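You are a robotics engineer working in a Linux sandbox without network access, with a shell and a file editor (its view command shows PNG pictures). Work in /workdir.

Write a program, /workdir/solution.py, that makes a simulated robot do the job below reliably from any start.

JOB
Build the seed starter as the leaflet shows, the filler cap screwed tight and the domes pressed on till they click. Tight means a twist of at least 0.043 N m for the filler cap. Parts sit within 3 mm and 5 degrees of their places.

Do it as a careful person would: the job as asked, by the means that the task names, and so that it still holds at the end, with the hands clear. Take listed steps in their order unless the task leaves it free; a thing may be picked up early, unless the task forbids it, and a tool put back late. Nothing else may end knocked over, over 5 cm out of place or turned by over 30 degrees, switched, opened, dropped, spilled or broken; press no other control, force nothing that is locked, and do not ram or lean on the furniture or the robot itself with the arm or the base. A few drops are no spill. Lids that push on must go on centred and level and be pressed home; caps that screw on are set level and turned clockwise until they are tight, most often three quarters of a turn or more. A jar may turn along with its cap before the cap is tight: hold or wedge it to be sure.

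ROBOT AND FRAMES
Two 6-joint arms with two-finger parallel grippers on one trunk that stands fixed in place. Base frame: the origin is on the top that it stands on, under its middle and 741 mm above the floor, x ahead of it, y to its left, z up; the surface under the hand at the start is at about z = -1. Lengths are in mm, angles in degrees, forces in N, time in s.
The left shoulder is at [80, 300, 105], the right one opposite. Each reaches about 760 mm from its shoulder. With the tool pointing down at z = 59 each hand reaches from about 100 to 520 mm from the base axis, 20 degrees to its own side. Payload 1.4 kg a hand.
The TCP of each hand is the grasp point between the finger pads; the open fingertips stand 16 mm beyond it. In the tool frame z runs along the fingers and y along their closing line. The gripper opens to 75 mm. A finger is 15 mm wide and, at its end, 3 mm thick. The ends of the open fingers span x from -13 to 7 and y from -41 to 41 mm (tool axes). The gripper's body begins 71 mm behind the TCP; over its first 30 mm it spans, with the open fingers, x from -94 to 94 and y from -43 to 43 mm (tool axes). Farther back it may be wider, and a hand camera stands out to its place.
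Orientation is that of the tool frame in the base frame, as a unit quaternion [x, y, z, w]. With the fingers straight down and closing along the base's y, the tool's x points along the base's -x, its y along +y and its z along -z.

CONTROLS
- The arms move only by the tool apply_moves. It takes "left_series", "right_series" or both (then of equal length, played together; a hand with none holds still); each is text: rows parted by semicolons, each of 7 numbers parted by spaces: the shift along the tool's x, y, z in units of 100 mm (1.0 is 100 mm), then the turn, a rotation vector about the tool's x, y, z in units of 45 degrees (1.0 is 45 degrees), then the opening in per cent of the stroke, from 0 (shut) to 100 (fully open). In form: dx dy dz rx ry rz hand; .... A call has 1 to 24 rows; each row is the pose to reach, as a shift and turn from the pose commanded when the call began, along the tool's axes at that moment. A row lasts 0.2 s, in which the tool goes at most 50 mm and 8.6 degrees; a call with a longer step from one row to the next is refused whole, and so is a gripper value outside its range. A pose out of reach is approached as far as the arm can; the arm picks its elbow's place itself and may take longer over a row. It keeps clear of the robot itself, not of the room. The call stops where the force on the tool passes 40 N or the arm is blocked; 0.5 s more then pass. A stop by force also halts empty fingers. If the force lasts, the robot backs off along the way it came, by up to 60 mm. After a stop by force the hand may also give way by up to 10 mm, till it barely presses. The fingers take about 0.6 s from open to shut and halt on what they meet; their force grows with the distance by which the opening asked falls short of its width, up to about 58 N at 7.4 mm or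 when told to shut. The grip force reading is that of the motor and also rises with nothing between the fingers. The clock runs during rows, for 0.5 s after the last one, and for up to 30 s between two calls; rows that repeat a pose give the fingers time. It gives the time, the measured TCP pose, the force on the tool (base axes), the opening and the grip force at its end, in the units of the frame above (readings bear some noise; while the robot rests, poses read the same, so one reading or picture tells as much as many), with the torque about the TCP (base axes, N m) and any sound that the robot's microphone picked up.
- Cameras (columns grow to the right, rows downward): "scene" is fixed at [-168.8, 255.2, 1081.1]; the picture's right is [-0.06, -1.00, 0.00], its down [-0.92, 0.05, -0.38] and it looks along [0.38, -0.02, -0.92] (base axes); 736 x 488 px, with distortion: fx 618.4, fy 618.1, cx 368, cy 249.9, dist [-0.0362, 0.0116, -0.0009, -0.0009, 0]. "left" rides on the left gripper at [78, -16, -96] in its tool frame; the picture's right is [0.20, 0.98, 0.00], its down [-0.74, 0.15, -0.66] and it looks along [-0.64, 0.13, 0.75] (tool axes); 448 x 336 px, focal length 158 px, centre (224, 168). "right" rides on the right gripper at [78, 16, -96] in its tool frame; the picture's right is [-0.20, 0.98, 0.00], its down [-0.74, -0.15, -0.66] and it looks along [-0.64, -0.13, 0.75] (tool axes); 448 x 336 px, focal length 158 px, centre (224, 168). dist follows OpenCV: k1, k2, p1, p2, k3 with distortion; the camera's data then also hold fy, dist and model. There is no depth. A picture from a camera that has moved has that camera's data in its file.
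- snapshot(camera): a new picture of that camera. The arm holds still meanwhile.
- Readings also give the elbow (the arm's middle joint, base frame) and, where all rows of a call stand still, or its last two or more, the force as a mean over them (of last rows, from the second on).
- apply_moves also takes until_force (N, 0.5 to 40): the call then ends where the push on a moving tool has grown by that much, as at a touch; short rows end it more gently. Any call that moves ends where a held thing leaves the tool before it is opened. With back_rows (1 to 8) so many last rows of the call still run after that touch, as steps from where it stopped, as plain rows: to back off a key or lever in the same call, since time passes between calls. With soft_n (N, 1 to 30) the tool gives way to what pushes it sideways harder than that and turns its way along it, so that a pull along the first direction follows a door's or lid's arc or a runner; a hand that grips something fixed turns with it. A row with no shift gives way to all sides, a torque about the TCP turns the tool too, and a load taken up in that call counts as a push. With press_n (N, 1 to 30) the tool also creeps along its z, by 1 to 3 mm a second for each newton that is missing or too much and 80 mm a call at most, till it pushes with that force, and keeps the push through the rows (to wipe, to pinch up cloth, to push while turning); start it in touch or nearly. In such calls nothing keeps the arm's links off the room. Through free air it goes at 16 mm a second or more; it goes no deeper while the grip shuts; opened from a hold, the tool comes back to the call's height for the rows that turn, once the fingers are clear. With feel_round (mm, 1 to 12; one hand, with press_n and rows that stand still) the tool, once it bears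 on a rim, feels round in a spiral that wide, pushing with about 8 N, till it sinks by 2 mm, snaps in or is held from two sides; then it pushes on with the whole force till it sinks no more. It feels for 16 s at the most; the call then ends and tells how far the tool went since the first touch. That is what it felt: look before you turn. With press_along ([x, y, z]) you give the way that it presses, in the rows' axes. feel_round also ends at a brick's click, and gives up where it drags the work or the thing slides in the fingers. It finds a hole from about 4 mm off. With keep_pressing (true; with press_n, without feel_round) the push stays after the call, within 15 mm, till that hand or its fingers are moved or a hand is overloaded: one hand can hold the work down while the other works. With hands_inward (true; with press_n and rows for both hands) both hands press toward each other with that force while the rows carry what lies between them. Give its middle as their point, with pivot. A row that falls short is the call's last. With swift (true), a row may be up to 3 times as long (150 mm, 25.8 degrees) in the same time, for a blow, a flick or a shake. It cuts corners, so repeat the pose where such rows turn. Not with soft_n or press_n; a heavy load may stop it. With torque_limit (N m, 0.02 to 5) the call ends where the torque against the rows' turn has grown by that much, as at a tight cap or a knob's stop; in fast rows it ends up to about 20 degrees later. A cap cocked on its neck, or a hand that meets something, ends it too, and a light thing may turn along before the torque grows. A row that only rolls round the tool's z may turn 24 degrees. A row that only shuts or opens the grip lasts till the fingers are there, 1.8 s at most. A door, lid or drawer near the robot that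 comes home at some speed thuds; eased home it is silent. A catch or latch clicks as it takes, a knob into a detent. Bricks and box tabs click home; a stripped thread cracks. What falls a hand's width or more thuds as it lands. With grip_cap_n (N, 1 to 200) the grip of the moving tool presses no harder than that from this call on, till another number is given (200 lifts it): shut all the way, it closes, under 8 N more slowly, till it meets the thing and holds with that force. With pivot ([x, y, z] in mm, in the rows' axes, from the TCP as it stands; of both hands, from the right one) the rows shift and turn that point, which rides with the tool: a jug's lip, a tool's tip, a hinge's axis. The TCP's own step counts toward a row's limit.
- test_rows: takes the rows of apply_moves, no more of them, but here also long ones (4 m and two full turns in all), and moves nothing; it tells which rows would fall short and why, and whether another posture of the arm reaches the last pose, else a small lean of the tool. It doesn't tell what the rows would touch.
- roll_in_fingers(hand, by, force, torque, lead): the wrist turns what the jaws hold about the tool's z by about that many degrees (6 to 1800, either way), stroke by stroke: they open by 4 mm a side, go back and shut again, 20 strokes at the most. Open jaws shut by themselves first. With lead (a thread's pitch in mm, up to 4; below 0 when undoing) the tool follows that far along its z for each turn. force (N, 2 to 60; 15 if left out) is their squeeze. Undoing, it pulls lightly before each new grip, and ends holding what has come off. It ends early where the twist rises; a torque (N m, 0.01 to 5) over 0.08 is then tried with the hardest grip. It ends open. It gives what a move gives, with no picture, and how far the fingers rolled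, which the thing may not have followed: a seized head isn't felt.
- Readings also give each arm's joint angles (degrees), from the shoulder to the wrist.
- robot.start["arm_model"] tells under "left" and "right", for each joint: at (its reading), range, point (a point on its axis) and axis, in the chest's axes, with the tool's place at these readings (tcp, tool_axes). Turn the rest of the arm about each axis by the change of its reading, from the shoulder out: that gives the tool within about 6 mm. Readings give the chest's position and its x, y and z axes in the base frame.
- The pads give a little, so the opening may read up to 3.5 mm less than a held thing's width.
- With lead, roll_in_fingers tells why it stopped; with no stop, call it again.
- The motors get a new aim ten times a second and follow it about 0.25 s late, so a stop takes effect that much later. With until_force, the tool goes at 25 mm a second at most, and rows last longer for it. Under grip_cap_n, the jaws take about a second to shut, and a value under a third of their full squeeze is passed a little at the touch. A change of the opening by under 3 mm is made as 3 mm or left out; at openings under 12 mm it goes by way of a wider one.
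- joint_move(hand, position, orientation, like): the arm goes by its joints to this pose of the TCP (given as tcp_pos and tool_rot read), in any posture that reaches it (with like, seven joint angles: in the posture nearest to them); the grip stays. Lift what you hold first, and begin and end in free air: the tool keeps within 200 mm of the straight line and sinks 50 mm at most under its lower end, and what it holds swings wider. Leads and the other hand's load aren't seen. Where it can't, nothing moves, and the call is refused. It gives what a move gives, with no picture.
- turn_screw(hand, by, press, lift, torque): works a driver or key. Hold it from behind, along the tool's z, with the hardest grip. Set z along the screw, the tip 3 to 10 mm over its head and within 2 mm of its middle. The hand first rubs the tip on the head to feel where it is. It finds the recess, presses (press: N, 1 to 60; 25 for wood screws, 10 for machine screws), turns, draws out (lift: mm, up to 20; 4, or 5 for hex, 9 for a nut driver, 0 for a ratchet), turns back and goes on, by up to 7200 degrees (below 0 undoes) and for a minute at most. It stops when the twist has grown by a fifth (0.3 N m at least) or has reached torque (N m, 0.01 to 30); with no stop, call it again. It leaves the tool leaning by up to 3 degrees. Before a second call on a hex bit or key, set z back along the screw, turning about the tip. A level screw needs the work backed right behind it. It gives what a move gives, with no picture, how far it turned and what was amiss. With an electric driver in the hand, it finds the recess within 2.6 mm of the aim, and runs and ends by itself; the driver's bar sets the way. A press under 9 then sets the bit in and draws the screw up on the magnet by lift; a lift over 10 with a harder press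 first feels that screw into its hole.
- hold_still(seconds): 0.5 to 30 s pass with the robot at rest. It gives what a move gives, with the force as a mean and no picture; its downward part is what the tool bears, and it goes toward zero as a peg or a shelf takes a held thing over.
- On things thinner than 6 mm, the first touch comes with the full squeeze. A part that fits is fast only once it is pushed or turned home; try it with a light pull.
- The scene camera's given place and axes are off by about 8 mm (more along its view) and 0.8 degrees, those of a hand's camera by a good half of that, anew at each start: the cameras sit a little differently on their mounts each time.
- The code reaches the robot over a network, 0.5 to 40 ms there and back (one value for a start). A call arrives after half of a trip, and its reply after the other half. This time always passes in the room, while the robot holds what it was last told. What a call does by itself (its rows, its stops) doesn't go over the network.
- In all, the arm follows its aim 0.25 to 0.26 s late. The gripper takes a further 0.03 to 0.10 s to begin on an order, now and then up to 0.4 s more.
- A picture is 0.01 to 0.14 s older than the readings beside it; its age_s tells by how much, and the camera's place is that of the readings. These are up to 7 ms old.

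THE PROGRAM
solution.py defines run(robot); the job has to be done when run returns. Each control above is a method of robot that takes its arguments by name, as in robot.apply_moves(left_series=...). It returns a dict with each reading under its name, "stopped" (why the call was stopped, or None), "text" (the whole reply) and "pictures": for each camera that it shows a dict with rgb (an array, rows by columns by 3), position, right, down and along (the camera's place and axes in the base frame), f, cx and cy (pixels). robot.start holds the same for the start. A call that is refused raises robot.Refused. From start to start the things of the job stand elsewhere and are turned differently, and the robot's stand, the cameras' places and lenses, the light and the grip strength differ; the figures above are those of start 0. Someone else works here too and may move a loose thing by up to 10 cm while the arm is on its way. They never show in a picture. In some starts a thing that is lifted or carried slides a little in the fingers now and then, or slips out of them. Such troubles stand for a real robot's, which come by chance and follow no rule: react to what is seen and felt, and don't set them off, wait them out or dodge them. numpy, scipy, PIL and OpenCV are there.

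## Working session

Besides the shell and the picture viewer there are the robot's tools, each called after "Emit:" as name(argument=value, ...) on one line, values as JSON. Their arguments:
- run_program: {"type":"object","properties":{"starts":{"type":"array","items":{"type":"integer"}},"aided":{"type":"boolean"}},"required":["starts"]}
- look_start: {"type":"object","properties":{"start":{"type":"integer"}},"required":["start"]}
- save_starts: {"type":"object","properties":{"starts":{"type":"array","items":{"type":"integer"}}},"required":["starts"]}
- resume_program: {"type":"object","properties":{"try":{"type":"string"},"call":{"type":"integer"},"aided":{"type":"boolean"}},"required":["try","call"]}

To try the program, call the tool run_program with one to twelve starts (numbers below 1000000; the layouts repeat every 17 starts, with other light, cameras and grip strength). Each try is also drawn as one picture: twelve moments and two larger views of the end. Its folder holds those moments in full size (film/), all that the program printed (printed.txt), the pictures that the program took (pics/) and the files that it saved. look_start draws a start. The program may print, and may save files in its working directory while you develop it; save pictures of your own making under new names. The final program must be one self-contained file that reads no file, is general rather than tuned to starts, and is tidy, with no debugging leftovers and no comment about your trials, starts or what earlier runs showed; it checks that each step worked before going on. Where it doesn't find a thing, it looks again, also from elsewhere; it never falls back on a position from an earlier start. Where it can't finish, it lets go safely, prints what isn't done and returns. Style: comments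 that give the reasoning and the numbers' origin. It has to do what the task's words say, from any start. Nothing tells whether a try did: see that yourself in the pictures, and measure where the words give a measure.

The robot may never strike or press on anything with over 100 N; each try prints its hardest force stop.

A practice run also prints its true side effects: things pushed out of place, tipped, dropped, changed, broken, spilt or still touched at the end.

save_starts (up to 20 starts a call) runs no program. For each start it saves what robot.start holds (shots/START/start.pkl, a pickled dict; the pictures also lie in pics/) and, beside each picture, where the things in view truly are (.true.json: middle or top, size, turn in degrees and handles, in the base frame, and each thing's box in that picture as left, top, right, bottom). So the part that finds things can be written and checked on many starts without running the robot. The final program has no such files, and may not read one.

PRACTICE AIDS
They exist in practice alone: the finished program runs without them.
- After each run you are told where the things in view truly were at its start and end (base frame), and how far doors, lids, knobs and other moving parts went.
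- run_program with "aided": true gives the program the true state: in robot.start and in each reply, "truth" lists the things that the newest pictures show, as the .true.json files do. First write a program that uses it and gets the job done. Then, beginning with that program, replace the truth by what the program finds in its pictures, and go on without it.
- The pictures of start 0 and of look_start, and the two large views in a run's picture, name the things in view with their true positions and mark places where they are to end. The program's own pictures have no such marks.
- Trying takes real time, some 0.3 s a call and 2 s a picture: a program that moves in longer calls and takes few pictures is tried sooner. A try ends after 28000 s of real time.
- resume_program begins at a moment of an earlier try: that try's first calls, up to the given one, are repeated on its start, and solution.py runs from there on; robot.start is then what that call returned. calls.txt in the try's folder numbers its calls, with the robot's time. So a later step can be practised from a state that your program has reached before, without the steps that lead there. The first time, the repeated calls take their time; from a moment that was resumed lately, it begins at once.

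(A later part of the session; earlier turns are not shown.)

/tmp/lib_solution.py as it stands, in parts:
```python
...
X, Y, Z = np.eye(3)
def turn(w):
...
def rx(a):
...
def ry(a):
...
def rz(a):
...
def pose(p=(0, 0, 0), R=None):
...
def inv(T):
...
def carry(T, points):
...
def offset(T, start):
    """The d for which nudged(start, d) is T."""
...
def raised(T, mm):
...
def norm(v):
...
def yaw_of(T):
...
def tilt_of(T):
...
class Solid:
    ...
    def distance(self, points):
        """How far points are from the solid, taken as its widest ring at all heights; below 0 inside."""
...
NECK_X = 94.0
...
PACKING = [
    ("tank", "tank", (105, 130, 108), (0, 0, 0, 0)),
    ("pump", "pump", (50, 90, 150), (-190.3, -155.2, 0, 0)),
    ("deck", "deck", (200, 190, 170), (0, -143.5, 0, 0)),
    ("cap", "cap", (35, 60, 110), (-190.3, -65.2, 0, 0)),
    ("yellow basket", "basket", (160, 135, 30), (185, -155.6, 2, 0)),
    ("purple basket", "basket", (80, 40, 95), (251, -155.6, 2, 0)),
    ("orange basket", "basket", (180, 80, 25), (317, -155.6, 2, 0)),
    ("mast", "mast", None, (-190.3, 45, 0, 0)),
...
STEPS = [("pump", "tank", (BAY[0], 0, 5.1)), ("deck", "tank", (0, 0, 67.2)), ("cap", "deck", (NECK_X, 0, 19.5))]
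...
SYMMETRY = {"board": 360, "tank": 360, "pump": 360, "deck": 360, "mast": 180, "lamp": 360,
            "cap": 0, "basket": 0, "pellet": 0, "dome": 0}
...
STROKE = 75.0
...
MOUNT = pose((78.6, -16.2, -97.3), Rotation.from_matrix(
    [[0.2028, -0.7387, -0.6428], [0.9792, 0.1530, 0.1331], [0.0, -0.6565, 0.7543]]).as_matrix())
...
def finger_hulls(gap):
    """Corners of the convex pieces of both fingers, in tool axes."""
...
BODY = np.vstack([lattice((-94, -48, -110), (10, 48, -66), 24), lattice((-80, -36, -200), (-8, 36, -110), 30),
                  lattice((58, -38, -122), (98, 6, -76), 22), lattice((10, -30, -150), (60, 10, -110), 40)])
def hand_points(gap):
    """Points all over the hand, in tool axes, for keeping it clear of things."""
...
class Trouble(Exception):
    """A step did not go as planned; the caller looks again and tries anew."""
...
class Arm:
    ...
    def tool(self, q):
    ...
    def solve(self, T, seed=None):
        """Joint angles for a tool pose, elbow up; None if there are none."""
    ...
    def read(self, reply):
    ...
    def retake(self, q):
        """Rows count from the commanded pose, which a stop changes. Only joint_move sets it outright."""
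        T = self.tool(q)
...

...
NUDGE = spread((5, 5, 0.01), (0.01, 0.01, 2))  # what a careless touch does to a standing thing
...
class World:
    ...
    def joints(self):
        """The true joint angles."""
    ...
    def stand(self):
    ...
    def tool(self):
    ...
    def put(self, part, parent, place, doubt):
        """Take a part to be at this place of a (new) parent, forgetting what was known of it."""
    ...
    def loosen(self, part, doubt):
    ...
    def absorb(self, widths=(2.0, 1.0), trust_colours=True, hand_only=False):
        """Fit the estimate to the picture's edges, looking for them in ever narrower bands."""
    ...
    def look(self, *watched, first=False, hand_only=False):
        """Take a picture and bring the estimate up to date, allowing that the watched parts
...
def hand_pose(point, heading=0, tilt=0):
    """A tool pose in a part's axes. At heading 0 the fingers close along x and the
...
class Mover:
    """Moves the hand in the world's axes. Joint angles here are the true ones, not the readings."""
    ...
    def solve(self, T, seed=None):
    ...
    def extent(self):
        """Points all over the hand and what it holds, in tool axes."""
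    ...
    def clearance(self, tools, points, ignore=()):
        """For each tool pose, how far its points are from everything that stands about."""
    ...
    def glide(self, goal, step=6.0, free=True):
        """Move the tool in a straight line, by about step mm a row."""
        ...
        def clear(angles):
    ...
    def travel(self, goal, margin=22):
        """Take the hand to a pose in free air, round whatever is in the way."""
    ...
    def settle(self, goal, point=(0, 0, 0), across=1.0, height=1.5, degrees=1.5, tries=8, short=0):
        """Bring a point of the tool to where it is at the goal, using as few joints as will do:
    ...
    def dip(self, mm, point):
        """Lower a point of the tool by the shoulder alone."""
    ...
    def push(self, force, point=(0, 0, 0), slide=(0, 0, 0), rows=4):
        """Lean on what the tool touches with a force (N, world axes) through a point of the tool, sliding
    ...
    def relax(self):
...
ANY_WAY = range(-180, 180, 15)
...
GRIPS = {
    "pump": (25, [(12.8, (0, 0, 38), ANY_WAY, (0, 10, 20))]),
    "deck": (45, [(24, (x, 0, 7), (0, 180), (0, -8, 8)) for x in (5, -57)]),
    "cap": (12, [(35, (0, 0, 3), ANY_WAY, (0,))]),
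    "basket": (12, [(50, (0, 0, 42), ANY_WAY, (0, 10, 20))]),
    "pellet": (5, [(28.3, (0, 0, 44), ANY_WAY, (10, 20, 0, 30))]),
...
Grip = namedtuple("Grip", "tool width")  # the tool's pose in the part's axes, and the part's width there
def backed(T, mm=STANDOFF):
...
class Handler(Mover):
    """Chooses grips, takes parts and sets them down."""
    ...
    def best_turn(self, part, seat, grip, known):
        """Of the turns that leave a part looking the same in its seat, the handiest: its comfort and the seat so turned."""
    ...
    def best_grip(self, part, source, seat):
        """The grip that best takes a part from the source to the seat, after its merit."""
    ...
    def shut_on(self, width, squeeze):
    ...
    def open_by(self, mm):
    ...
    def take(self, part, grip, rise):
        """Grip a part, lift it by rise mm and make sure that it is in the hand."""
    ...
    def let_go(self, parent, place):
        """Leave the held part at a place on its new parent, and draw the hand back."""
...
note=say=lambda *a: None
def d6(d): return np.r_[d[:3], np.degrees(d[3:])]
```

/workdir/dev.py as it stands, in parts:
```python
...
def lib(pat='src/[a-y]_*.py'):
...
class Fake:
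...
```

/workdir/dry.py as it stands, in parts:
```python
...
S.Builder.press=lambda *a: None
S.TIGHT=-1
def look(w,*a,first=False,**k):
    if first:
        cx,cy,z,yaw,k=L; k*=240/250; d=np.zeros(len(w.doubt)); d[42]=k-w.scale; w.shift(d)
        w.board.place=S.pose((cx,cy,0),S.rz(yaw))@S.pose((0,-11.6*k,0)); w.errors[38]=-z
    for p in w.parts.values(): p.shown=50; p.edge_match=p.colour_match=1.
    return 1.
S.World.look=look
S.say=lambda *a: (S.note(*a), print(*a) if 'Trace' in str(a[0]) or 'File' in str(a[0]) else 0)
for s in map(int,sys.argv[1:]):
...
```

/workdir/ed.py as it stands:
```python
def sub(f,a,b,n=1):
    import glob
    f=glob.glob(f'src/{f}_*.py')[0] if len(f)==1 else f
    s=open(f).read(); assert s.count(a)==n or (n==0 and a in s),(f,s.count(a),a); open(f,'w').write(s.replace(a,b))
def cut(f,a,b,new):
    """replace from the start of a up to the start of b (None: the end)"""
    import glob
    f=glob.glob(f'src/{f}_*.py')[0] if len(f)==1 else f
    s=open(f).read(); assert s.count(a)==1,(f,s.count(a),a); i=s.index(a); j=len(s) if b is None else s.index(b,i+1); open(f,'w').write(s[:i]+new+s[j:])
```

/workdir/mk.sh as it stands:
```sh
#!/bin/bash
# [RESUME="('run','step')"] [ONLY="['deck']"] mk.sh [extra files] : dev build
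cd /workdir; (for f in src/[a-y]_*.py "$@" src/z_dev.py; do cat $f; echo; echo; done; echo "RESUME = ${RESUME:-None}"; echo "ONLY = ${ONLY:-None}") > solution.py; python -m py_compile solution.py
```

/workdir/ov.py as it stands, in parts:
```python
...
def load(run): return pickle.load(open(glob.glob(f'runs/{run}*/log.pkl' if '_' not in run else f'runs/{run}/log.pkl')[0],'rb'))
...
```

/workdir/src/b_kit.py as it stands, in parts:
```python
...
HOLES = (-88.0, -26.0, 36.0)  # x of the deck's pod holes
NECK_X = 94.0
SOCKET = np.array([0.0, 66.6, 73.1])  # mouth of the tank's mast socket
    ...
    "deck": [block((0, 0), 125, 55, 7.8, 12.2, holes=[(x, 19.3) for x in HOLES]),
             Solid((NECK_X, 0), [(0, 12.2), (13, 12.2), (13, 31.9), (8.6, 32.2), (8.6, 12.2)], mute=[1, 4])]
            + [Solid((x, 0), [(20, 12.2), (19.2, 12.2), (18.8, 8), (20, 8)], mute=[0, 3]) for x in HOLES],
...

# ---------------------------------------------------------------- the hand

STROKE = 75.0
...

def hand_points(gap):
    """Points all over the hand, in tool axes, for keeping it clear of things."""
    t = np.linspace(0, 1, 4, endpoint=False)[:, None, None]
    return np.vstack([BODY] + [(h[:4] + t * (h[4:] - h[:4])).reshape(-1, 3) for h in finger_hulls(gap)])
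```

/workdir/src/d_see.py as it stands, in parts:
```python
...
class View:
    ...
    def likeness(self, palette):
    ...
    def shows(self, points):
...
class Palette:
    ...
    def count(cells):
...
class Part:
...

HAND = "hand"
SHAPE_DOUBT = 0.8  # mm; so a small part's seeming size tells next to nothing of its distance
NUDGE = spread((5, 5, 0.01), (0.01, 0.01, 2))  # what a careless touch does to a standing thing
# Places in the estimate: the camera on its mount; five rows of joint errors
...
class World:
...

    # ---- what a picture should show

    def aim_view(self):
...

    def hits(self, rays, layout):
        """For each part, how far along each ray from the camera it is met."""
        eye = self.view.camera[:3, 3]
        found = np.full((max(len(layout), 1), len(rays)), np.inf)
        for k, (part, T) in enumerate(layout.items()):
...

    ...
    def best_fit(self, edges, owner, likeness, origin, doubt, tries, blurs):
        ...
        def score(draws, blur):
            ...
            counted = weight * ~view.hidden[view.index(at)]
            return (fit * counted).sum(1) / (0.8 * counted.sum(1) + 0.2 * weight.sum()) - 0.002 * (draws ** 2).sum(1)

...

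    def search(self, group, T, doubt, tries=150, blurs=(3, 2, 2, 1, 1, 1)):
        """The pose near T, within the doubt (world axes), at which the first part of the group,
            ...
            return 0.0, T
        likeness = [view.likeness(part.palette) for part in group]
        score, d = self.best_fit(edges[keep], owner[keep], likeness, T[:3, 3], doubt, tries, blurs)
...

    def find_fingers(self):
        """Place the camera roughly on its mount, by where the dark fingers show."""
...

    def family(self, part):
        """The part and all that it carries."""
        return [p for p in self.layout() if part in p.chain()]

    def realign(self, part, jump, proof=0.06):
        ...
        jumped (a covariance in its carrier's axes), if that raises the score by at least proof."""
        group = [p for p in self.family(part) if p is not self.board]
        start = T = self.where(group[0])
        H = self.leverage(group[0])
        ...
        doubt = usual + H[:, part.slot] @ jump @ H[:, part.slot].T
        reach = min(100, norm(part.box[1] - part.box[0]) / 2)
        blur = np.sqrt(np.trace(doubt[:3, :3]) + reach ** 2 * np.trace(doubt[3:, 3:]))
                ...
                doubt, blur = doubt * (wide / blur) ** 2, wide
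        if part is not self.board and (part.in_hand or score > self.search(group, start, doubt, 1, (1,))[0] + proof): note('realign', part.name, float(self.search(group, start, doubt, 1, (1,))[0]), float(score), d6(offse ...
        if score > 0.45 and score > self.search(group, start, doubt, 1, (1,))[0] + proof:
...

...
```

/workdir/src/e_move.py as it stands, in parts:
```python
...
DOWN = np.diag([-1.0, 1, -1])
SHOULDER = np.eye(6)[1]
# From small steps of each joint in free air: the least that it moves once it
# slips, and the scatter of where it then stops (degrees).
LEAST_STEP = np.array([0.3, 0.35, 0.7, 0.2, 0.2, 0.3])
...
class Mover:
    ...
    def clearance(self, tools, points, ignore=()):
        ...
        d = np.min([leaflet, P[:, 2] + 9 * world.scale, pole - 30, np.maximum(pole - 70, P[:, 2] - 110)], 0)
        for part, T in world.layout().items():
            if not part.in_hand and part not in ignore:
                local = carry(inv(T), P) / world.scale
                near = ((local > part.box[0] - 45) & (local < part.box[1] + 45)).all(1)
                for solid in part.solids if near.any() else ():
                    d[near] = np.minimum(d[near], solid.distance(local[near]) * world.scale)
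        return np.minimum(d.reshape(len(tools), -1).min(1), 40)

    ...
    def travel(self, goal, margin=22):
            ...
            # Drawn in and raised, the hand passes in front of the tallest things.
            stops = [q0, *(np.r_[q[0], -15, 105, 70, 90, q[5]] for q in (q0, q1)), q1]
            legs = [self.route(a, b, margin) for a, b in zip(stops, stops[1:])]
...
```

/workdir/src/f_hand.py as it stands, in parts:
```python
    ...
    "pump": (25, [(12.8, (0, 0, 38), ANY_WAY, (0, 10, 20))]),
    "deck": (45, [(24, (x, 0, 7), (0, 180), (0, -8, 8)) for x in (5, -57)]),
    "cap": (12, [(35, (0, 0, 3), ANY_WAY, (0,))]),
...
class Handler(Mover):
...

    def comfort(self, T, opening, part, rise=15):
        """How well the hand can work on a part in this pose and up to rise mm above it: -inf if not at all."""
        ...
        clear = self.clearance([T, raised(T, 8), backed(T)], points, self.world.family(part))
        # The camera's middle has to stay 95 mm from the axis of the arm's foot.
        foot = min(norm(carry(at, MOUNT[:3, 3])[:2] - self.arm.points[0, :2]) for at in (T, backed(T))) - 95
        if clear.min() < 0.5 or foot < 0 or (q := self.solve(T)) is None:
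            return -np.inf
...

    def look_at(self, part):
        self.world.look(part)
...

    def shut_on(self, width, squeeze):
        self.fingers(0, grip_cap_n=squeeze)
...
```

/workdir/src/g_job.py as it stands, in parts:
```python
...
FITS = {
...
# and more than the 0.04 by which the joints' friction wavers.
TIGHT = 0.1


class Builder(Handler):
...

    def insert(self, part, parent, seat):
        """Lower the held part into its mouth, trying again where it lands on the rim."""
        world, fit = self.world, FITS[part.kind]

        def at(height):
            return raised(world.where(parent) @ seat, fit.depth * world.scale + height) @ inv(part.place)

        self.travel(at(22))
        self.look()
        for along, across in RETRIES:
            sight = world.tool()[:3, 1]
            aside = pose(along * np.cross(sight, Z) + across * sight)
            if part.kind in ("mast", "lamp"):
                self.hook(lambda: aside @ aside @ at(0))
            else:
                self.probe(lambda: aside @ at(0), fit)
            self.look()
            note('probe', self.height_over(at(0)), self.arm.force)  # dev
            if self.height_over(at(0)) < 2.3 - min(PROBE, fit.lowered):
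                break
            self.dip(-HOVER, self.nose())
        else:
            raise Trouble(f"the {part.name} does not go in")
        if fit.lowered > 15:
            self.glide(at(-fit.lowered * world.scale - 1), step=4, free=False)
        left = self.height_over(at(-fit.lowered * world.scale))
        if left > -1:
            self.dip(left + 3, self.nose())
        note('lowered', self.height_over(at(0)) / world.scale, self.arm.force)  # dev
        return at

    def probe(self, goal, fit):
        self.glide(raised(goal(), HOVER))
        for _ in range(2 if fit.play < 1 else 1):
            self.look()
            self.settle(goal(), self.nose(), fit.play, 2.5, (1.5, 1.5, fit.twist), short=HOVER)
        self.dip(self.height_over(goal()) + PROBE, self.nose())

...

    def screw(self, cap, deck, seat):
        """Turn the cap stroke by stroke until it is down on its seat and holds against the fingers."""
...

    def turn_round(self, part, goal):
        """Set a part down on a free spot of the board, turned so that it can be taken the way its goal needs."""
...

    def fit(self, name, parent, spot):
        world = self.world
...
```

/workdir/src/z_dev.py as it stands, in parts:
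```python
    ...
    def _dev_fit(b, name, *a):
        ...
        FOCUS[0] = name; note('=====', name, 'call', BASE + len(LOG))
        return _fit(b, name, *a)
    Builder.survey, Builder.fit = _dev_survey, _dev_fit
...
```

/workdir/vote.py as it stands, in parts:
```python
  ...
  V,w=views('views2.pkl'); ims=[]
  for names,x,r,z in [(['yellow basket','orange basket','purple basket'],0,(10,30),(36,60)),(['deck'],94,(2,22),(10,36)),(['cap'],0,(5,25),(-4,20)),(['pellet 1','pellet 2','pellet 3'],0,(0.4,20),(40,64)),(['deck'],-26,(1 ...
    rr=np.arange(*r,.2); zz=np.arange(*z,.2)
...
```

View /workdir/v/a.png

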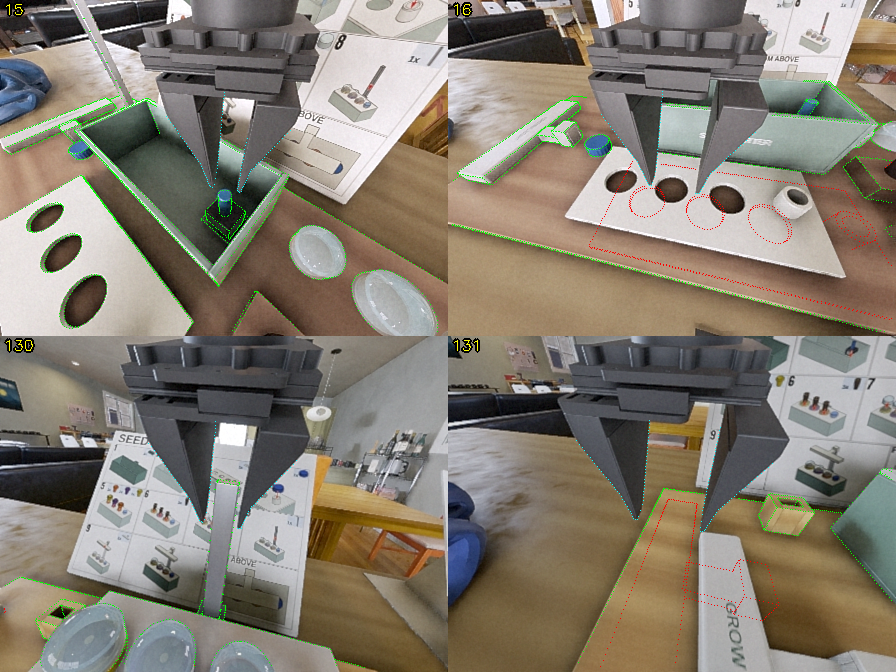

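```bash
cd /workdir && cat > /tmp/e.py <<'EOF'
from ed import *
sub('b','NECK_X = 94.0','NECK_X = 95.1')
sub('b','(8.6, 12.2)], mute=[1, 4])','(8.6, 12.2)], mute=[4])')
sub('b','''# ---------------------------------------------------------------- the hand
''','''# The ways in which a fallen part may lie other than upright, as turns from upright.
FALLEN = {"pump": [rx(90), ry(90)], "basket": [ry(72), ry(180)], "pellet": [ry(86), ry(180)],
          "cap": [ry(180)], "dome": [ry(180)], "mast": [rx(90), ry(90)]}

# ---------------------------------------------------------------- the hand
''')
cut('b','def hand_points(gap):',None,'''def hand_points(gap):
    """Points all over the hand, in tool axes, for keeping it clear of things.
    The fingers' backs need 30 % more room than they seem to."""
    t = np.linspace(0, 1, 6, endpoint=False)[:, None, None]
    fingers = np.vstack([(h[:4] + t * (h[4:] - h[:4])).reshape(-1, 3) for h in finger_hulls(gap)])
    fingers[:, 0] += 0.3 * np.minimum(fingers[:, 0], 0)
    return np.vstack([BODY, fingers])
''')
sub('f','(0, 180), (0, -8, 8)) for x in (5, -57)]),','(0, 180), (0, 8, -8, 16)) for x in (5, -57)] + [(26, (NECK_X, 0, 15), ANY_WAY, (0, 10))]),')
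sub('d','''    def hits(self, rays, layout):
        """For each part, how far along each ray from the camera it is met."""
        eye = self.view.camera[:3, 3]
''','''    def hits(self, rays, layout, eye=None):
        """For each part, how far along each ray from the eye (or the camera) it is met."""
        eye = self.view.camera[:3, 3] if eye is None else eye
''')
sub('d','''        return [p for p in self.layout() if part in p.chain()]
''','''        return sorted((p for p in self.parts.values() if part in p.chain() and (p is part or not p.lost)),
                      key=lambda p: len(p.chain()))
''')
sub('d','group = [p for p in self.family(part) if p is not self.board]','group = [p for p in self.layout() if part in p.chain() and p is not self.board]')
open('src/d_see.py','a').write('''
    # ---- finding a part that is not where it was

    def floor(self, point, layout):
        """The height of the surface under a point, and the part that it belongs to. The table counts as the board's."""
        depth = self.hits(-Z[None], layout, point)[:, 0]
        if np.isinf(depth.min()):
            return self.board.box[0, 2] * self.scale, self.board
        return point[2] - depth.min(), list(layout)[depth.argmin()]

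    def resting(self, part, point, R):
        """The pose of a part that is turned by R and rests on a level surface, with its middle over the point."""
        middle = R @ part.box.mean(0)
        return pose(point - self.scale * np.r_[middle[:2], (part.points @ R[2]).min()], R)

    def stray_patches(self, part, layout):
        """Strike the known parts from the map of a part's colour; returns the rays to the best patches that are left."""
        view = self.view
        grid = np.moveaxis(np.mgrid[1:view.size[1]:3, 1:view.size[0]:3], 0, -1)[..., ::-1]
        rays = view.rays(grid.reshape(-1, 2))
        depth = self.hits(rays, layout)
        owner = np.where(np.isfinite(depth.min(0)), depth.argmin(0), len(layout)).reshape(grid.shape[:2])
        owner = cv2.resize(owner.astype(np.uint8), tuple(view.size), interpolation=cv2.INTER_NEAREST)
        stray = np.full(owner.shape, 0.3, np.float32) if part.palette.polished else view.likeness(part.palette).copy()
        for k, known in enumerate(layout):
            if part.palette.polished:
                stray[owner == k] = 1 - view.likeness(known.palette)[owner == k]
            elif known.palette is part.palette:
                stray[cv2.dilate(np.uint8(owner == k), np.ones((5, 5), np.uint8)) > 0] = 0
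        # Only patches on or beside the board count.
        eye = view.camera[:3, 3]
        ground = carry(inv(layout[self.board]), eye + rays * eye[2] / np.maximum(-rays[:, 2:], 1e-3))
        near = (self.board.solids[0].distance(ground / self.scale) < 120).reshape(grid.shape[:2])
        patches = gaussian_filter((stray * ~view.hidden)[1::3, 1::3] * near, 1 + norm(part.box[1] - part.box[0]) / 60)
        found = []
        while len(found) < 4 and patches.max() > 0.2:
            pixel = grid.reshape(-1, 2)[patches.argmax()]
            found.append(view.rays(pixel[None])[0])
            patches[norm(grid - pixel) < 25] = 0
        return stray, found

    def seek(self, part, likely=()):
        """Search the whole picture for a part: at the likely places (Sightings), and resting in
        any way wherever its colour shows. Returns the best Sighting, or None."""
        group, eye = self.family(part), self.view.camera[:3, 3]
        layout = {p: T for p, T in self.layout().items() if p not in group and not p.in_hand}
        stray, rays = self.stray_patches(part, layout)
        size = norm(part.box[1] - part.box[0])
        guesses = [(parent, self.where(parent) @ place, spread(4, 4), False) for parent, place, _ in likely]
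        for ray in rays:
            behind = eye + ray * min(self.hits(ray[None], layout).min(), 1000)
            for R in [rz(yaw_of(self.where(part)))] + FALLEN.get(part.kind, []):
                half = carry(self.resting(part, np.zeros(3), R), part.box.mean(0) * self.scale)[2]
                # It rests on what lies behind it in the picture, else on the board or the table.
                for level in (behind[2], 0, self.board.box[0, 2] * self.scale):
                    middle = eye + ray * (level + half - eye[2]) / ray[2]
                    height, parent = self.floor(middle, layout)
                    if abs(height - level) < 2:
                        T = self.resting(part, np.r_[middle[:2], height], R)
                        twist = 100 if tilt_of(R) % 180 > 1 else SYMMETRY[part.kind] and (15 if size > 210 else 50)
                        guesses.append((parent, T, spread((size / 5, size / 5, 0), (0, 0, twist), middle - T[:3, 3]), True))
                        break
        best, sighting = 0.6, None
        for parent, T, doubt, flat in guesses:
            score, T = self.close_in(group, T, doubt, {part.palette: stray})
            note('  guess', parent.name, int(tilt_of(T)), T[:3, 3], int(yaw_of(T)), float(score)) if score > 0.5 else 0  # dev
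            score += 0.05 * (tilt_of(T) < 20) + 0.02 * flat  # the likelier ways to lie win a tie
            if score > best:
                best, sighting = score, Sighting(parent, inv(self.where(parent)) @ T, flat)
        return sighting
''')
sub('d','''HAND = "hand"
''','''HAND = "hand"
Sighting = namedtuple("Sighting", "parent place flat")  # flat: it rests on a level surface
''')
sub('d','def search(self, group, T, doubt, tries=150, blurs=(3, 2, 2, 1, 1, 1)):','def search(self, group, T, doubt, tries, blurs, maps=None):')
sub('d','likeness = [view.likeness(part.palette) for part in group]','likeness = [(maps or {}).get(part.palette, view.likeness(part.palette)) for part in group]')
cut('d','        reach = min(100, norm(part.box','        if part is not self.board and','''        score, T = self.close_in(group, start, doubt)
''')
sub('d','start = T = self.where(group[0])','start = self.where(group[0])')
sub('d','''    def find_fingers(self):''','''    def close_in(self, group, T, doubt, maps=None):
        """Search from coarse to fine, with as many stages as the doubt calls for."""
        reach = min(100, norm(group[0].box[1] - group[0].box[0]) / 2)
        blur = np.sqrt(np.trace(doubt[:3, :3]) + reach ** 2 * np.trace(doubt[3:, 3:]))
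        score = 0
        for wide, tries, blurs in ((15, 1500, (12, 12, 8, 8, 5, 3, 2)), (4, 300, (5, 3, 3, 2, 2, 1, 1)),
                                   (1.5, 150, (3, 2, 2, 1, 1, 1))):
            if blur > wide:
                score, T = self.search(group, T, doubt, tries, np.minimum(blurs, 1 + reach // 8), maps)
                doubt, blur = doubt * (wide / blur) ** 2, wide
        return score, T

    def find_fingers(self):''')
EOF
PYTHONPATH=. python /tmp/e.py; sed -n 1,60p t3.py
```

```text
from dev import *
from ov import load
S=lib('src/[a-f]_*.py')
start,L=load('015_start1')
r=Fake(start); a=S.Arm(r); w=S.World(a); n=0
w.put(w.board,None,S.pose((345,375,0),S.rz(-90)),S.spread((25,50,.01),(.01,.01,5)))
m=w.parts['mast']; ims=[]
d6=lambda d: np.r_[d[:3],np.degrees(d[3:])]
for i,x in enumerate(L[:50]):
    if x['name']!='snapshot':
        a.read(x['o'])
        if i==19:
            a.aim=a.q; p0=S.inv(w.tool())@w.where(m); w.put(m,S.HAND,p0.copy(),S.spread((1.5, 0.3, 0.7), (0.7, 1.5, 1.5), -p0[:3, 3]))
        continue
    a.aim=x['aim']; r.next=x['o']; w.look(first=not n); n+=1
    if n>7: print(n,w.scale,d6(S.offset(m.place,p0)) if m.in_hand else d6(S.offset(m.place,S.pose(np.array((-190.3,45,0))*w.scale))),m.edge_match,m.colour_match,(S.inv(w.spot(w.parts['tank'],S.SOCKET))@w.where(m))[:3,3])
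    if n in(9,10,11): ims+=[zoom(S,w,w.spot(m,(0,0,z))[:3,3],30,6) for z in (0,120,185)]
mont(ims,3,'v/a.png')
```

```bash
cd /workdir && cat > rp.py <<'EOF'
"""replay of the looks of a run from a step's checkpoint on"""
from dev import *
from ov import load
import zlib
S=lib()
def replay(run,step=None):
    start,L=load(run); r=Fake(start); b=S.Builder(r); w,a=b.world,b.arm; first=0
    if step:
        ST=pickle.load(open(f'runs/{run}/state.pkl','rb'))[1]; first,blob=ST[step]; s=pickle.loads(zlib.decompress(blob))
        if L[0]['name']!='joint_move': first-=min(v[0] for v in ST.values())
        vars(a).update(s['arm']); vars(w).update(s['world']); vars(b).update(s['job'])
        for n,(v,parent,pal) in s['parts'].items():
            p=w.parts[n]; vars(p).update(v); p.parent=w.parts.get(parent,parent); vars(p.palette).update(pal)
    n=sum(x['name']=='snapshot' for x in L[:first])
    for x in L[first:]:
        if x['name']!='snapshot': a.read(x['o']); continue
        for e in x['events']:
            if e[0]=='put': w.put(w.parts[e[1]],w.parts.get(e[2],e[2]),e[3],e[4])
            else: w.loosen(w.parts[e[1]],e[2])
        for k,p in w.parts.items(): p.lost=k in x['lost']
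        a.aim=x['aim']; r.next=x['o']; n+=1; w.look(*[w.parts[k] for k in x['watched']],**x['kw'])
        yield n,b,x
EOF
cat > t8.py <<'EOF'
from rp import *
import time
S.note=lambda *a: print(*[round(v,2) if isinstance(v,float) else v for v in a]) if 'guess' in a[0] else 0
for run,step,N in (('021_start24','deck',16),('021_start28','lamp',131)):
    for n,b,x in replay(run,step):
        if n==N:
            w=b.world; p=w.parts[step]; p.lost=True; t=time.time(); s=w.seek(p); print(step,S.d6(S.offset(s.place,p.place)),time.time()-t)
G=[]
S.note=lambda *a: G.append(a) if 'guess' in a[0] else 0
for n,b,x in replay(sys.argv[1]):
    w=b.world
    if n in (2,3,4,6,7):
        out=[]
        for name in ('tank','pump','deck','cap','purple basket','orange basket','pellet 1','dome 2','mast','lamp'):
            p=w.parts[name]; G.clear(); t=time.time(); s=w.seek(p); at=S.carry(w.where(p),p.box.mean(0))
            d=S.norm(S.carry(w.where(s.parent)@s.place,p.box.mean(0))-at) if s else -1
            out.append(f"{name[:4]}:{p.shown:.0f} d{d:.0f}"+(f" t{S.tilt_of(s.place):.0f}" if s and S.tilt_of(s.place)>5 else '')+f" {max([g[-1] for g in G],default=0):.2f}")
        print(n,' | '.join(out))
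    if n==7: break
EOF
time python t8.py 021_start24
```

```text
  guess board 0 [207.62 423.63  -7.8 ] -89 0.76
  guess board 0 [207.55 422.83  -7.8 ] -89 0.76
  guess board 0 [207.37 423.54  -7.79] -89 0.77
  guess board 0 [207.42 423.48  -7.8 ] -89 0.77
deck [-39.07  22.31  -7.77   0.05   0.06  -0.3 ] 0.3831369876861572
  guess board 0 [201.32 630.69  -0.09] -170 1.14
  guess board 0 [201.22 630.54  -0.09] -170 1.14
  guess board 0 [201.27 630.69  -0.08] -170 1.15
  guess board 0 [201.28 630.7   -0.1 ] -170 1.15
lamp [ 51.38 -44.53  -0.15  -0.14  -0.44   3.66] 0.3090510368347168
2 tank:483 d0 0.96 | pump:11 d-1 0.52 | deck:284 d8 1.03 | cap:24 d1 1.49 | purp:0 d-1 0.00 | oran:0 d-1 0.00 | pell:0 d160 0.97 | dome:0 d-1 0.00 | mast:4 d101 t90 0.70 | lamp:99 d3 0.90
3 tank:285 d1 0.97 | pump:12 d547 t90 0.69 | deck:391 d11 0.72 | cap:33 d1 1.36 | purp:0 d-1 0.00 | oran:0 d-1 0.00 | pell:54 d0 1.07 | dome:38 d0 1.38 | mast:24 d124 t90 0.66 | lamp:121 d-1 0.53
4 tank:251 d1 0.96 | pump:0 d-1 0.52 | deck:57 d9 1.13 | cap:0 d-1 0.00 | purp:103 d40 t180 0.81 | oran:39 d41 t180 0.78 | pell:48 d0 0.96 | dome:9 d-1 0.00 | mast:0 d547 t90 0.89 | lamp:0 d-1 0.51
6 tank:233 d1 0.94 | pump:96 d0 1.07 | deck:460 d8 0.81 | cap:44 d1 1.50 | purp:0 d-1 0.00 | oran:0 d-1 0.00 | pell:36 d311 0.71 | dome:9 d139 1.54 | mast:2 d-1 0.00 | lamp:238 d1 1.05
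7 tank:192 d1 0.95 | pump:83 d0 1.03 | deck:90 d8 1.15 | cap:44 d0 1.51 | purp:0 d-1 0.00 | oran:0 d-1 0.00 | pell:0 d-1 0.00 | dome:0 d-1 0.00 | mast:39 d-1 0.00 | lamp:162 d1 1.03
real	0m20.712s
user	0m22.751s
sys	0m0.214s
```

```bash
cd /workdir && cat > /tmp/e.py <<'EOF'
from ed import *
sub('d','(part.points @ R[2]).min()], R)','(part.points @ R[2]).min(initial=0)], R)')
sub('d','(0.8 * counted.sum(1) + 0.2 * weight.sum())','(0.8 * counted.sum(1) + 0.2 * weight.sum() + 3)')
cut('f','    def look_at(self, part):','    def shut_on(','''    def views_of(self, point):
        """Hand poses that show a spot from different sides, in the part of the picture that the fingers leave free."""
        bearing = np.degrees(np.arctan2(*(point - self.arm.points[0])[1::-1]))
        views, points = [], self.extent()
        for heading, tilt in ((0, 0), (60, 0), (-60, 0), (0, 22), (100, 0), (-100, 0)):
            for distance in (120, 170, 220):
                T = backed(hand_pose(point, bearing - 90 + heading, tilt), distance)
                if self.spares_foot(T) > 0 and self.reach(T, strict=False) is not None and self.clearance([T], points)[0] > 20:
                    views.append(T)
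                    break
        return views

    def find(self, part):
        """Look for a part where it was last, then round about, until two views agree on where it is."""
        world = self.world
        likely = [Sighting(part.parent, part.place, False)]
        likely += [Sighting(world.board, pose(np.array(spot[:3]) * world.scale, rz(spot[3])), True)
                   for _, kind, _, spot in PACKING if kind == part.kind]
        likely += [Sighting(world.parts[parent], pose(np.array(seat) * world.scale), False) for name, parent, seat in STEPS
                   if world.parts[name].kind == part.kind]
        last = world.spot(part, part.box.mean(0))[:3, 3] * (1, 1, 0)
        spots = [last + way for way in (0, -130 * X, 140 * Y, -140 * Y, 110 * X)]
        spots += [world.spot(world.board, (x, -70, 0))[:3, 3] for x in (-220, 0, 220)]
        part.lost = True
        if not self.held:
            self.arm.opening = STROKE
        for spot in spots:
            spot[2] = world.floor(spot + 120 * Z, world.standing())[0]
            views, sighted = self.views_of(spot)[:2], []
            while views:
                self.travel(views.pop(0))
                world.look()
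                sighting = world.seek(part, likely)
                if sighting is None:
                    continue
                middle = carry(world.where(sighting.parent) @ sighting.place, part.box.mean(0) * world.scale)
                note('sighted', sighting.parent.name, sighting.place[:3, 3], int(tilt_of(sighting.place)), int(yaw_of(sighting.place)), sighting.flat)  # dev
                if any(norm(middle - earlier) < 6 for earlier in sighted):
                    slack = spread((2, 2, 0.1), (0.1, 0.1, 2)) if sighting.flat else spread(2, 3)
                    world.put(part, sighting.parent, sighting.place, slack)
                    world.absorb()
                    return
                sighted.append(middle)
                if len(sighted) < 4:
                    elsewhere = [T for T in self.views_of(middle)
                                 if norm(carry(T, MOUNT[:3, 3]) - world.view.camera[:3, 3]) > 40]
                    views = elsewhere[:1] + views

    def look_at(self, part):
        """Take a look, and make sure that a part is where it was."""
        world = self.world
        world.look(part)
        note('at', part.name, part.shown, part.edge_match, float(part.colour_match))  # dev
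        moved = not part.seen
        if part.seen and part.edge_match < 0.7 and part.kind in ("tank", "deck", "lamp"):
            # Slid along itself, a long part still fits most of its old edges.
            rival = world.seek(part, [Sighting(part.parent, part.place, True)])
            moved = rival and norm(offset(world.where(rival.parent) @ rival.place, world.where(part))[:3]) > 10
        if moved:
            part.lost = True
            raise Trouble(f"the {part.name} is not where it was")

''')
sub('f','''        # The camera's middle has to stay 95 mm from the axis of the arm's foot.
        foot = min(norm(carry(at, MOUNT[:3, 3])[:2] - self.arm.points[0, :2]) for at in (T, backed(T))) - 95
''','''        foot = min(self.spares_foot(T), self.spares_foot(backed(T)))
''')
sub('f','''    def comfort(self''','''    def spares_foot(self, T):
        """The camera's middle has to stay 95 mm from the axis of the arm's foot; this is what is left over."""
        return norm(carry(T, MOUNT[:3, 3])[:2] - self.arm.points[0, :2]) - 95

    def comfort(self''')
sub('d','''    # ---- what a picture should show
''','''    def standing(self, without=()):
        return {part: T for part, T in self.layout().items() if not part.in_hand and part not in without}

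    # ---- what a picture should show
''')
sub('d','layout = {p: T for p, T in self.layout().items() if p not in group and not p.in_hand}','layout = self.standing(group)')
sub('d','guesses = [(parent, self.where(parent) @ place, spread(4, 4), False) for parent, place, _ in likely]',
'''guesses = [(parent, self.where(parent) @ place, spread((4, 4, 0), (0, 0, 4)) if flat else spread(4, 4), flat)
                   for parent, place, flat in likely]''')
sub('e','''        for part, T in world.layout().items():
            if not part.in_hand and part not in ignore:
                local = carry(inv(T), P) / world.scale
                near = ((local > part.box[0] - 45) & (local < part.box[1] + 45)).all(1)
                for solid in part.solids if near.any() else ():
                    d[near] = np.minimum(d[near], solid.distance(local[near]) * world.scale)
''','''        for part, T in world.standing(ignore).items():
            local = carry(inv(T), P) / world.scale
            near = ((local > part.box[0] - 45) & (local < part.box[1] + 45)).all(1)
            for solid in part.solids if near.any() else ():
                d[near] = np.minimum(d[near], solid.distance(local[near]) * world.scale)
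''')
cut('g','    def insert(self','    def probe(','''    def insert(self, part, parent, seat):
        """Lower the held part into its mouth, trying again where it lands on the rim."""
        world, fit = self.world, FITS[part.kind]

        def at(height):
            return raised(world.where(parent) @ seat, fit.depth * world.scale + height) @ inv(part.place)

        self.travel(at(22))
        if part.kind != "lamp":
            self.look_at(world.parts["tank"])
        for along, across in RETRIES:
            sight = world.tool()[:3, 1]
            aside = pose(along * np.cross(sight, Z) + across * sight)
            if part.kind in ("mast", "lamp"):
                self.hook(lambda: aside @ aside @ at(0))
            else:
                self.probe(lambda: aside @ at(0), fit)
            self.look()
            note('probe', self.height_over(at(0)), self.arm.force)  # dev
            if self.height_over(at(0)) < 2.3 - min(PROBE, fit.lowered):
                break
            self.dip(-HOVER, self.nose())
        else:
            raise Trouble(f"the {part.name} does not go in")
        down = -fit.lowered * world.scale
        if fit.lowered > 15:
            self.glide(at(down - 1), step=4, free=False)
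        if self.height_over(at(down)) > -1:
            self.dip(self.height_over(at(down)) + 3, self.nose())
        note('lowered', self.height_over(at(down)), self.arm.force)  # dev
        if part.kind in ("mast", "lamp") or self.height_over(at(down)) > 1.5:
            self.push(-6 * Z, self.nose())
            note('pushed', self.height_over(at(down)), self.arm.force)  # dev
        if not -6 < self.height_over(at(down)) < 3:
            raise Trouble(f"the {part.name} does not come to rest at its depth")

''')
cut('g','    def screw(self','    def turn_round(','''    def screw(self, cap, seat):
        """Turn the cap stroke by stroke until it is down on its seat and holds against the fingers."""
        world = self.world
        squeeze, ((width, *_),) = GRIPS["cap"]
        hold, twists = hand_pose(16 * Z) @ pose(2 * X), []
        if self.held:
            own_hold = inv(cap.place)
            world.put(cap, world.parts["deck"], raised(seat, 4.4), spread((0.3, 0.3, 1), 0.1))
            self.swing(cap, own_hold, self.arm.q[5] + 90, 2)
            self.relax()
            self.open_by(12)
        else:
            self.arm.opening = width + 12
            self.travel(backed(world.where(cap) @ hold))
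            self.look()
            self.glide(world.where(cap) @ hold)
        for _ in range(10):
            self.swing(cap, hold, self.arm.q[5] - 70)
            self.look()
            self.settle(self.swing(cap, hold, 4), across=1.0, height=2, degrees=(1.5, 1.5, 5), tries=5)
            self.shut_on(width * world.scale, squeeze)
            stiff = False
            while self.arm.q[5] > -60 and not stiff:
                self.swing(cap, hold, 35, 1)
                twists.append(self.arm.moment[2])
                stiff = twists[-1] - min(np.median(twists), 0.09) > TIGHT
                note('turn', self.arm.q[5], (inv(world.tool()) @ world.where(cap))[:3, 3], self.arm.force, self.arm.moment * 100, self.arm.gap)  # dev
            self.relax()
            self.open_by(12)
            world.loosen(cap, spread((0.01, 0.01, 1.5), 0.01))
            self.look_at(cap)
            note('cap', cap.place[:3, 3] / world.scale, stiff)  # dev
            if stiff and cap.place[2, 3] < seat[2, 3] + 1:
                self.glide(backed(world.tool()), free=False)
                return
        raise Trouble("the cap does not get tight")

''')
cut('g','    def fit(self',None,'''    def fetch(self, part, goal):
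        """Have a part in the hand in such a way that it can be brought to the goal. Returns the goal's handiest turn."""
        world = self.world
        if not self.held:
            if self.best_grip(part, world.where(part), goal)[1] is None:
                self.turn_round(part, goal)
            merit, grip = self.best_grip(part, world.where(part), goal)
            if grip is None:
                raise Trouble(f"there is no way to take the {part.name}")
            note('grip', merit, self.solve(world.where(part) @ grip.tool))  # dev
            self.take(part, grip, FITS[part.kind].lift)
            note('in hand', d6(offset(inv(part.place), grip.tool)), self.arm.gap)  # dev
        return self.best_turn(part, goal, Grip(inv(part.place), self.arm.gap), {})[1]

    def fit(self, name, parent, spot):
        """One try at a step of the leaflet, from whatever state the last try has left."""
        world = self.world
        part, parent = world.parts[name], world.parts[parent]
        fit, seat = FITS[part.kind], pose(np.array(spot) * world.scale)
        for thing in world.parts.values():
            if thing.lost:
                self.find(thing)
        if not (part.kind == "cap" and not self.held and norm(offset(world.where(part), world.spot(parent, spot))[:3]) < 7):
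            goal = raised(world.spot(parent, spot), (fit.depth - fit.lowered) * world.scale + 2)
            turned = seat @ inv(goal) @ self.fetch(part, goal)
            self.arm.sounds = ""
            self.insert(part, parent, turned)
        if part.kind == "cap":
            self.screw(part, seat)
        else:
            if part.kind == "dome":
                self.press(part)
            self.let_go(parent, turned)
        world.look(world.parts["tank"], part)
        say(name, part.seen, part.edge_match, float(part.colour_match), part.place[:3, 3] - seat[:3, 3], int(tilt_of(part.place)))  # dev

    def back_off(self, trouble):
        """After a trouble, get the hand into free air."""
        world, part = self.world, self.held
        if part and isinstance(trouble, Slipped):
            world.put(part, world.board, inv(world.where(world.board)) @ world.where(part), NUDGE)
            part.lost = True
        if self.held:
            self.glide(raised(world.tool(), FITS[part.kind].depth + 10), free=False)
        else:
            self.open_by(10)
            self.glide(backed(world.tool()), free=False)

    def do(self, step):
        """Try a step until it is done; the last try's trouble is passed on."""
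        for tries_left in range(TRIES - 1, -1, -1):
            try:
                return self.fit(*step)
            except Trouble as trouble:
                say(f"{step[0]}: {trouble}")
                self.back_off(trouble)
                if not tries_left:
                    raise

    def withdraw(self):
        self.travel(self.world.stand() @ self.arm.tool(np.r_[self.world.joints()[0], TUCKED, 0]))


def run(robot):
    builder = Builder(robot)
    builder.survey()
    for step in STEPS:
        builder.do(step)
    builder.withdraw()
''')
sub('g','TIGHT = 0.1','TIGHT = 0.1\nTRIES = 4  # at each step')
sub('e','np.r_[q[0], -15, 105, 70, 90, q[5]]','np.r_[q[0], TUCKED, q[5]]')
sub('e','SHOULDER = np.eye(6)[1]\n','SHOULDER = np.eye(6)[1]\nTUCKED = (-15, 105, 70, 90)  # the four middle joints with the hand drawn in and raised\n')
sub('z',"        return _fit(b, name, *a)","        return _fit(b, name, *a)")
sub('dry.py',"S.TIGHT=-1","""S.TIGHT=-1
_la=S.Handler.look_at
def la(m,p):
    if p.kind=='cap' and p.parent is not m.world.board: p.place[2,3]=18
    _la(m,p)
S.Handler.look_at=la""")
sub('dry.py',"if 'Trace' in str(a[0]) or 'File' in str(a[0])","if ':' in str(a[0])")
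EOF
PYTHONPATH=. python /tmp/e.py; ./mk.sh; (python dry.py 0 1 2 3 4 5 6 7 8 > /tmp/d1 & python dry.py 9 10 11 12 13 14 15 16 > /tmp/d2; wait); grep -v calls /tmp/d1 /tmp/d2 -h | sed -E "s/\.[0-9]+'//g; s/'//g; s/, / /g" | cut -c1-200
```

```text
mast: the mast does not come to rest at its depth
mast: the mast does not come to rest at its depth
mast: the mast does not come to rest at its depth
mast: the mast does not come to rest at its depth
Traceback (most recent call last): | File "/workdir/solution.py" line 1891 in run | File "/workdir/solution.py" line 1792 in run | File "/workdir/solution.py" line 1777 in do | File "/workdir/solution
0 2042 [40 35 41 41 41 40 41 41 41 37 40 41 41] []
mast: the mast does not come to rest at its depth
mast: the mast does not come to rest at its depth
mast: the mast does not come to rest at its depth
mast: the mast does not come to rest at its depth
Traceback (most recent call last): | File "/workdir/solution.py" line 1891 in run | File "/workdir/solution.py" line 1792 in run | File "/workdir/solution.py" line 1777 in do | File "/workdir/solution
1 2093 [40 41 40 39 40 41 41 41 41 37 39 40 40] []
mast: the mast does not come to rest at its depth
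mast: the mast does not come to rest at its depth
mast: the mast does not come to rest at its depth
mast: the mast does not come to rest at its depth
Traceback (most recent call last): | File "/workdir/solution.py" line 1891 in run | File "/workdir/solution.py" line 1792 in run | File "/workdir/solution.py" line 1777 in do | File "/workdir/solution
2 2134 [40 40 41 39 41 41 41 41 41 37 39 40 40] []
mast: the mast does not come to rest at its depth
mast: the mast does not come to rest at its depth
mast: the mast does not come to rest at its depth
mast: the mast does not come to rest at its depth
Traceback (most recent call last): | File "/workdir/solution.py" line 1891 in run | File "/workdir/solution.py" line 1792 in run | File "/workdir/solution.py" line 1777 in do | File "/workdir/solution
3 2066 [40 40 41 40 40 41 41 41 41 38 40 40 40] []
mast: the mast does not come to rest at its depth
mast: the mast does not come to rest at its depth
mast: the mast does not come to rest at its depth
mast: the mast does not come to rest at its depth
Traceback (most recent call last): | File "/workdir/solution.py" line 1891 in run | File "/workdir/solution.py" line 1792 in run | File "/workdir/solution.py" line 1777 in do | File "/workdir/solution
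4 2090 [40 39 39 40 40 40 41 41 41 38 39 39 41] []
mast: the mast does not come to rest at its depth
mast: the mast does not come to rest at its depth
mast: the mast does not come to rest at its depth
mast: the mast does not come to rest at its depth
Traceback (most recent call last): | File "/workdir/solution.py" line 1891 in run | File "/workdir/solution.py" line 1792 in run | File "/workdir/solution.py" line 1777 in do | File "/workdir/solution
5 2107 [40 35 41 40 41 40 41 41 41 37 40 41 40] []
mast: the mast does not come to rest at its depth
mast: the mast does not come to rest at its depth
mast: the mast does not come to rest at its depth
mast: the mast does not come to rest at its depth
Traceback (most recent call last): | File "/workdir/solution.py" line 1891 in run | File "/workdir/solution.py" line 1792 in run | File "/workdir/solution.py" line 1777 in do | File "/workdir/solution
6 2015 [40 37 41 41 41 40 41 41 41 40 40 41 41] []
mast: the mast does not come to rest at its depth
mast: the mast does not come to rest at its depth
mast: the mast does not come to rest at its depth
mast: the mast does not come to rest at its depth
Traceback (most recent call last): | File "/workdir/solution.py" line 1891 in run | File "/workdir/solution.py" line 1792 in run | File "/workdir/solution.py" line 1777 in do | File "/workdir/solution
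7 2133 [40 37 41 40 41 41 41 41 41 38 39 40 40] []
mast: the mast does not come to rest at its depth
mast: the mast does not come to rest at its depth
mast: the mast does not come to rest at its depth
mast: the mast does not come to rest at its depth
Traceback (most recent call last): | File "/workdir/solution.py" line 1891 in run | File "/workdir/solution.py" line 1792 in run | File "/workdir/solution.py" line 1777 in do | File "/workdir/solution
8 2069 [40 35 41 41 41 40 41 41 41 38 40 41 41] []
mast: the mast does not come to rest at its depth
mast: the mast does not come to rest at its depth
mast: the mast does not come to rest at its depth
mast: the mast does not come to rest at its depth
Traceback (most recent call last): | File "/workdir/solution.py" line 1891 in run | File "/workdir/solution.py" line 1792 in run | File "/workdir/solution.py" line 1777 in do | File "/workdir/solution
9 2027 [40 34 41 41 41 40 41 41 41 40 40 41 41] []
mast: the mast does not come to rest at its depth
mast: the mast does not come to rest at its depth
mast: the mast does not come to rest at its depth
mast: the mast does not come to rest at its depth
Traceback (most recent call last): | File "/workdir/solution.py" line 1891 in run | File "/workdir/solution.py" line 1792 in run | File "/workdir/solution.py" line 1777 in do | File "/workdir/solution
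10 2030 [40 34 41 41 41 40 41 41 41 40 40 41 41] []
mast: the mast does not come to rest at its depth
mast: the mast does not come to rest at its depth
mast: the mast does not come to rest at its depth
mast: the mast does not come to rest at its depth
Traceback (most recent call last): | File "/workdir/solution.py" line 1891 in run | File "/workdir/solution.py" line 1792 in run | File "/workdir/solution.py" line 1777 in do | File "/workdir/solution
11 2116 [40 37 41 40 41 41 41 41 41 37 39 40 40] []
mast: the mast does not come to rest at its depth
mast: the mast does not come to rest at its depth
mast: the mast does not come to rest at its depth
mast: the mast does not come to rest at its depth
Traceback (most recent call last): | File "/workdir/solution.py" line 1891 in run | File "/workdir/solution.py" line 1792 in run | File "/workdir/solution.py" line 1777 in do | File "/workdir/solution
12 2104 [40 41 41 39 40 41 41 41 41 38 39 40 40] []
mast: the mast does not come to rest at its depth
mast: the mast does not come to rest at its depth
mast: the mast does not come to rest at its depth
mast: the mast does not come to rest at its depth
Traceback (most recent call last): | File "/workdir/solution.py" line 1891 in run | File "/workdir/solution.py" line 1792 in run | File "/workdir/solution.py" line 1777 in do | File "/workdir/solution
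13 2119 [40 37 41 39 41 41 41 41 41 37 39 40 40] []
mast: the mast does not come to rest at its depth
mast: the mast does not come to rest at its depth
mast: the mast does not come to rest at its depth
mast: the mast does not come to rest at its depth
Traceback (most recent call last): | File "/workdir/solution.py" line 1891 in run | File "/workdir/solution.py" line 1792 in run | File "/workdir/solution.py" line 1777 in do | File "/workdir/solution
14 2091 [40 36 41 41 41 40 41 41 41 37 40 41 41] []
mast: the mast does not come to rest at its depth
mast: the mast does not come to rest at its depth
mast: the mast does not come to rest at its depth
mast: the mast does not come to rest at its depth
Traceback (most recent call last): | File "/workdir/solution.py" line 1891 in run | File "/workdir/solution.py" line 1792 in run | File "/workdir/solution.py" line 1777 in do | File "/workdir/solution
15 2067 [40 38 40 41 41 40 41 41 41 37 39 39 41] []
mast: the mast does not come to rest at its depth
mast: the mast does not come to rest at its depth
mast: the mast does not come to rest at its depth
mast: the mast does not come to rest at its depth
Traceback (most recent call last): | File "/workdir/solution.py" line 1891 in run | File "/workdir/solution.py" line 1792 in run | File "/workdir/solution.py" line 1777 in do | File "/workdir/solution
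16 2136 [40 40 41 40 41 41 41 41 41 37 39 40 40] []
```

```bash
cd /workdir && cat > /tmp/e.py <<'EOF'
from ed import *
sub('dry.py',"S.TIGHT=-1","S.TIGHT=-1; S.Mover.push=lambda *a,**k: None")
sub('g','''        else:
            self.arm.opening = width + 12
''','''        else:
            height = (world.where(cap) - world.where(world.parts["deck"]) @ seat)[2, 3]
            world.put(cap, world.parts["deck"], raised(seat, height), spread((0.3, 0.3, 1), 0.1))
            self.arm.opening = width + 12
''')
sub('g','''                self.find(thing)
''','''                self.find(thing)
            if thing.lost and thing in [part] + parent.chain():
                raise Trouble(f"the {thing.name} is nowhere to be seen")
''')
EOF
PYTHONPATH=. python /tmp/e.py; ./mk.sh; python dry.py 9 5 | cut -c1-200 | head
```

```text
200 calls 0 pics 22 s cpu 23
9 1962 ['40.83', '34.96', '41.39', '41.42', '41.09', '40.90', '41.82', '41.88', '41.90', '40.82', '40.25', '41.14', '41.23', '40.84'] ['[174] turn round 40.85 [-233.   -55.9] 35.00 [-29.8 -27.6  19.1]
208 calls 0 pics 23 s cpu 45
5 2048 ['40.77', '35.41', '41.47', '40.82', '41.27', '40.96', '41.98', '41.88', '41.78', '37.69', '40.24', '41.03', '40.99', '40.73'] ['[181] turn round 40.73 [-124.2 -124.2] 35.00 [-30.6 -28.3  19.2]
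```

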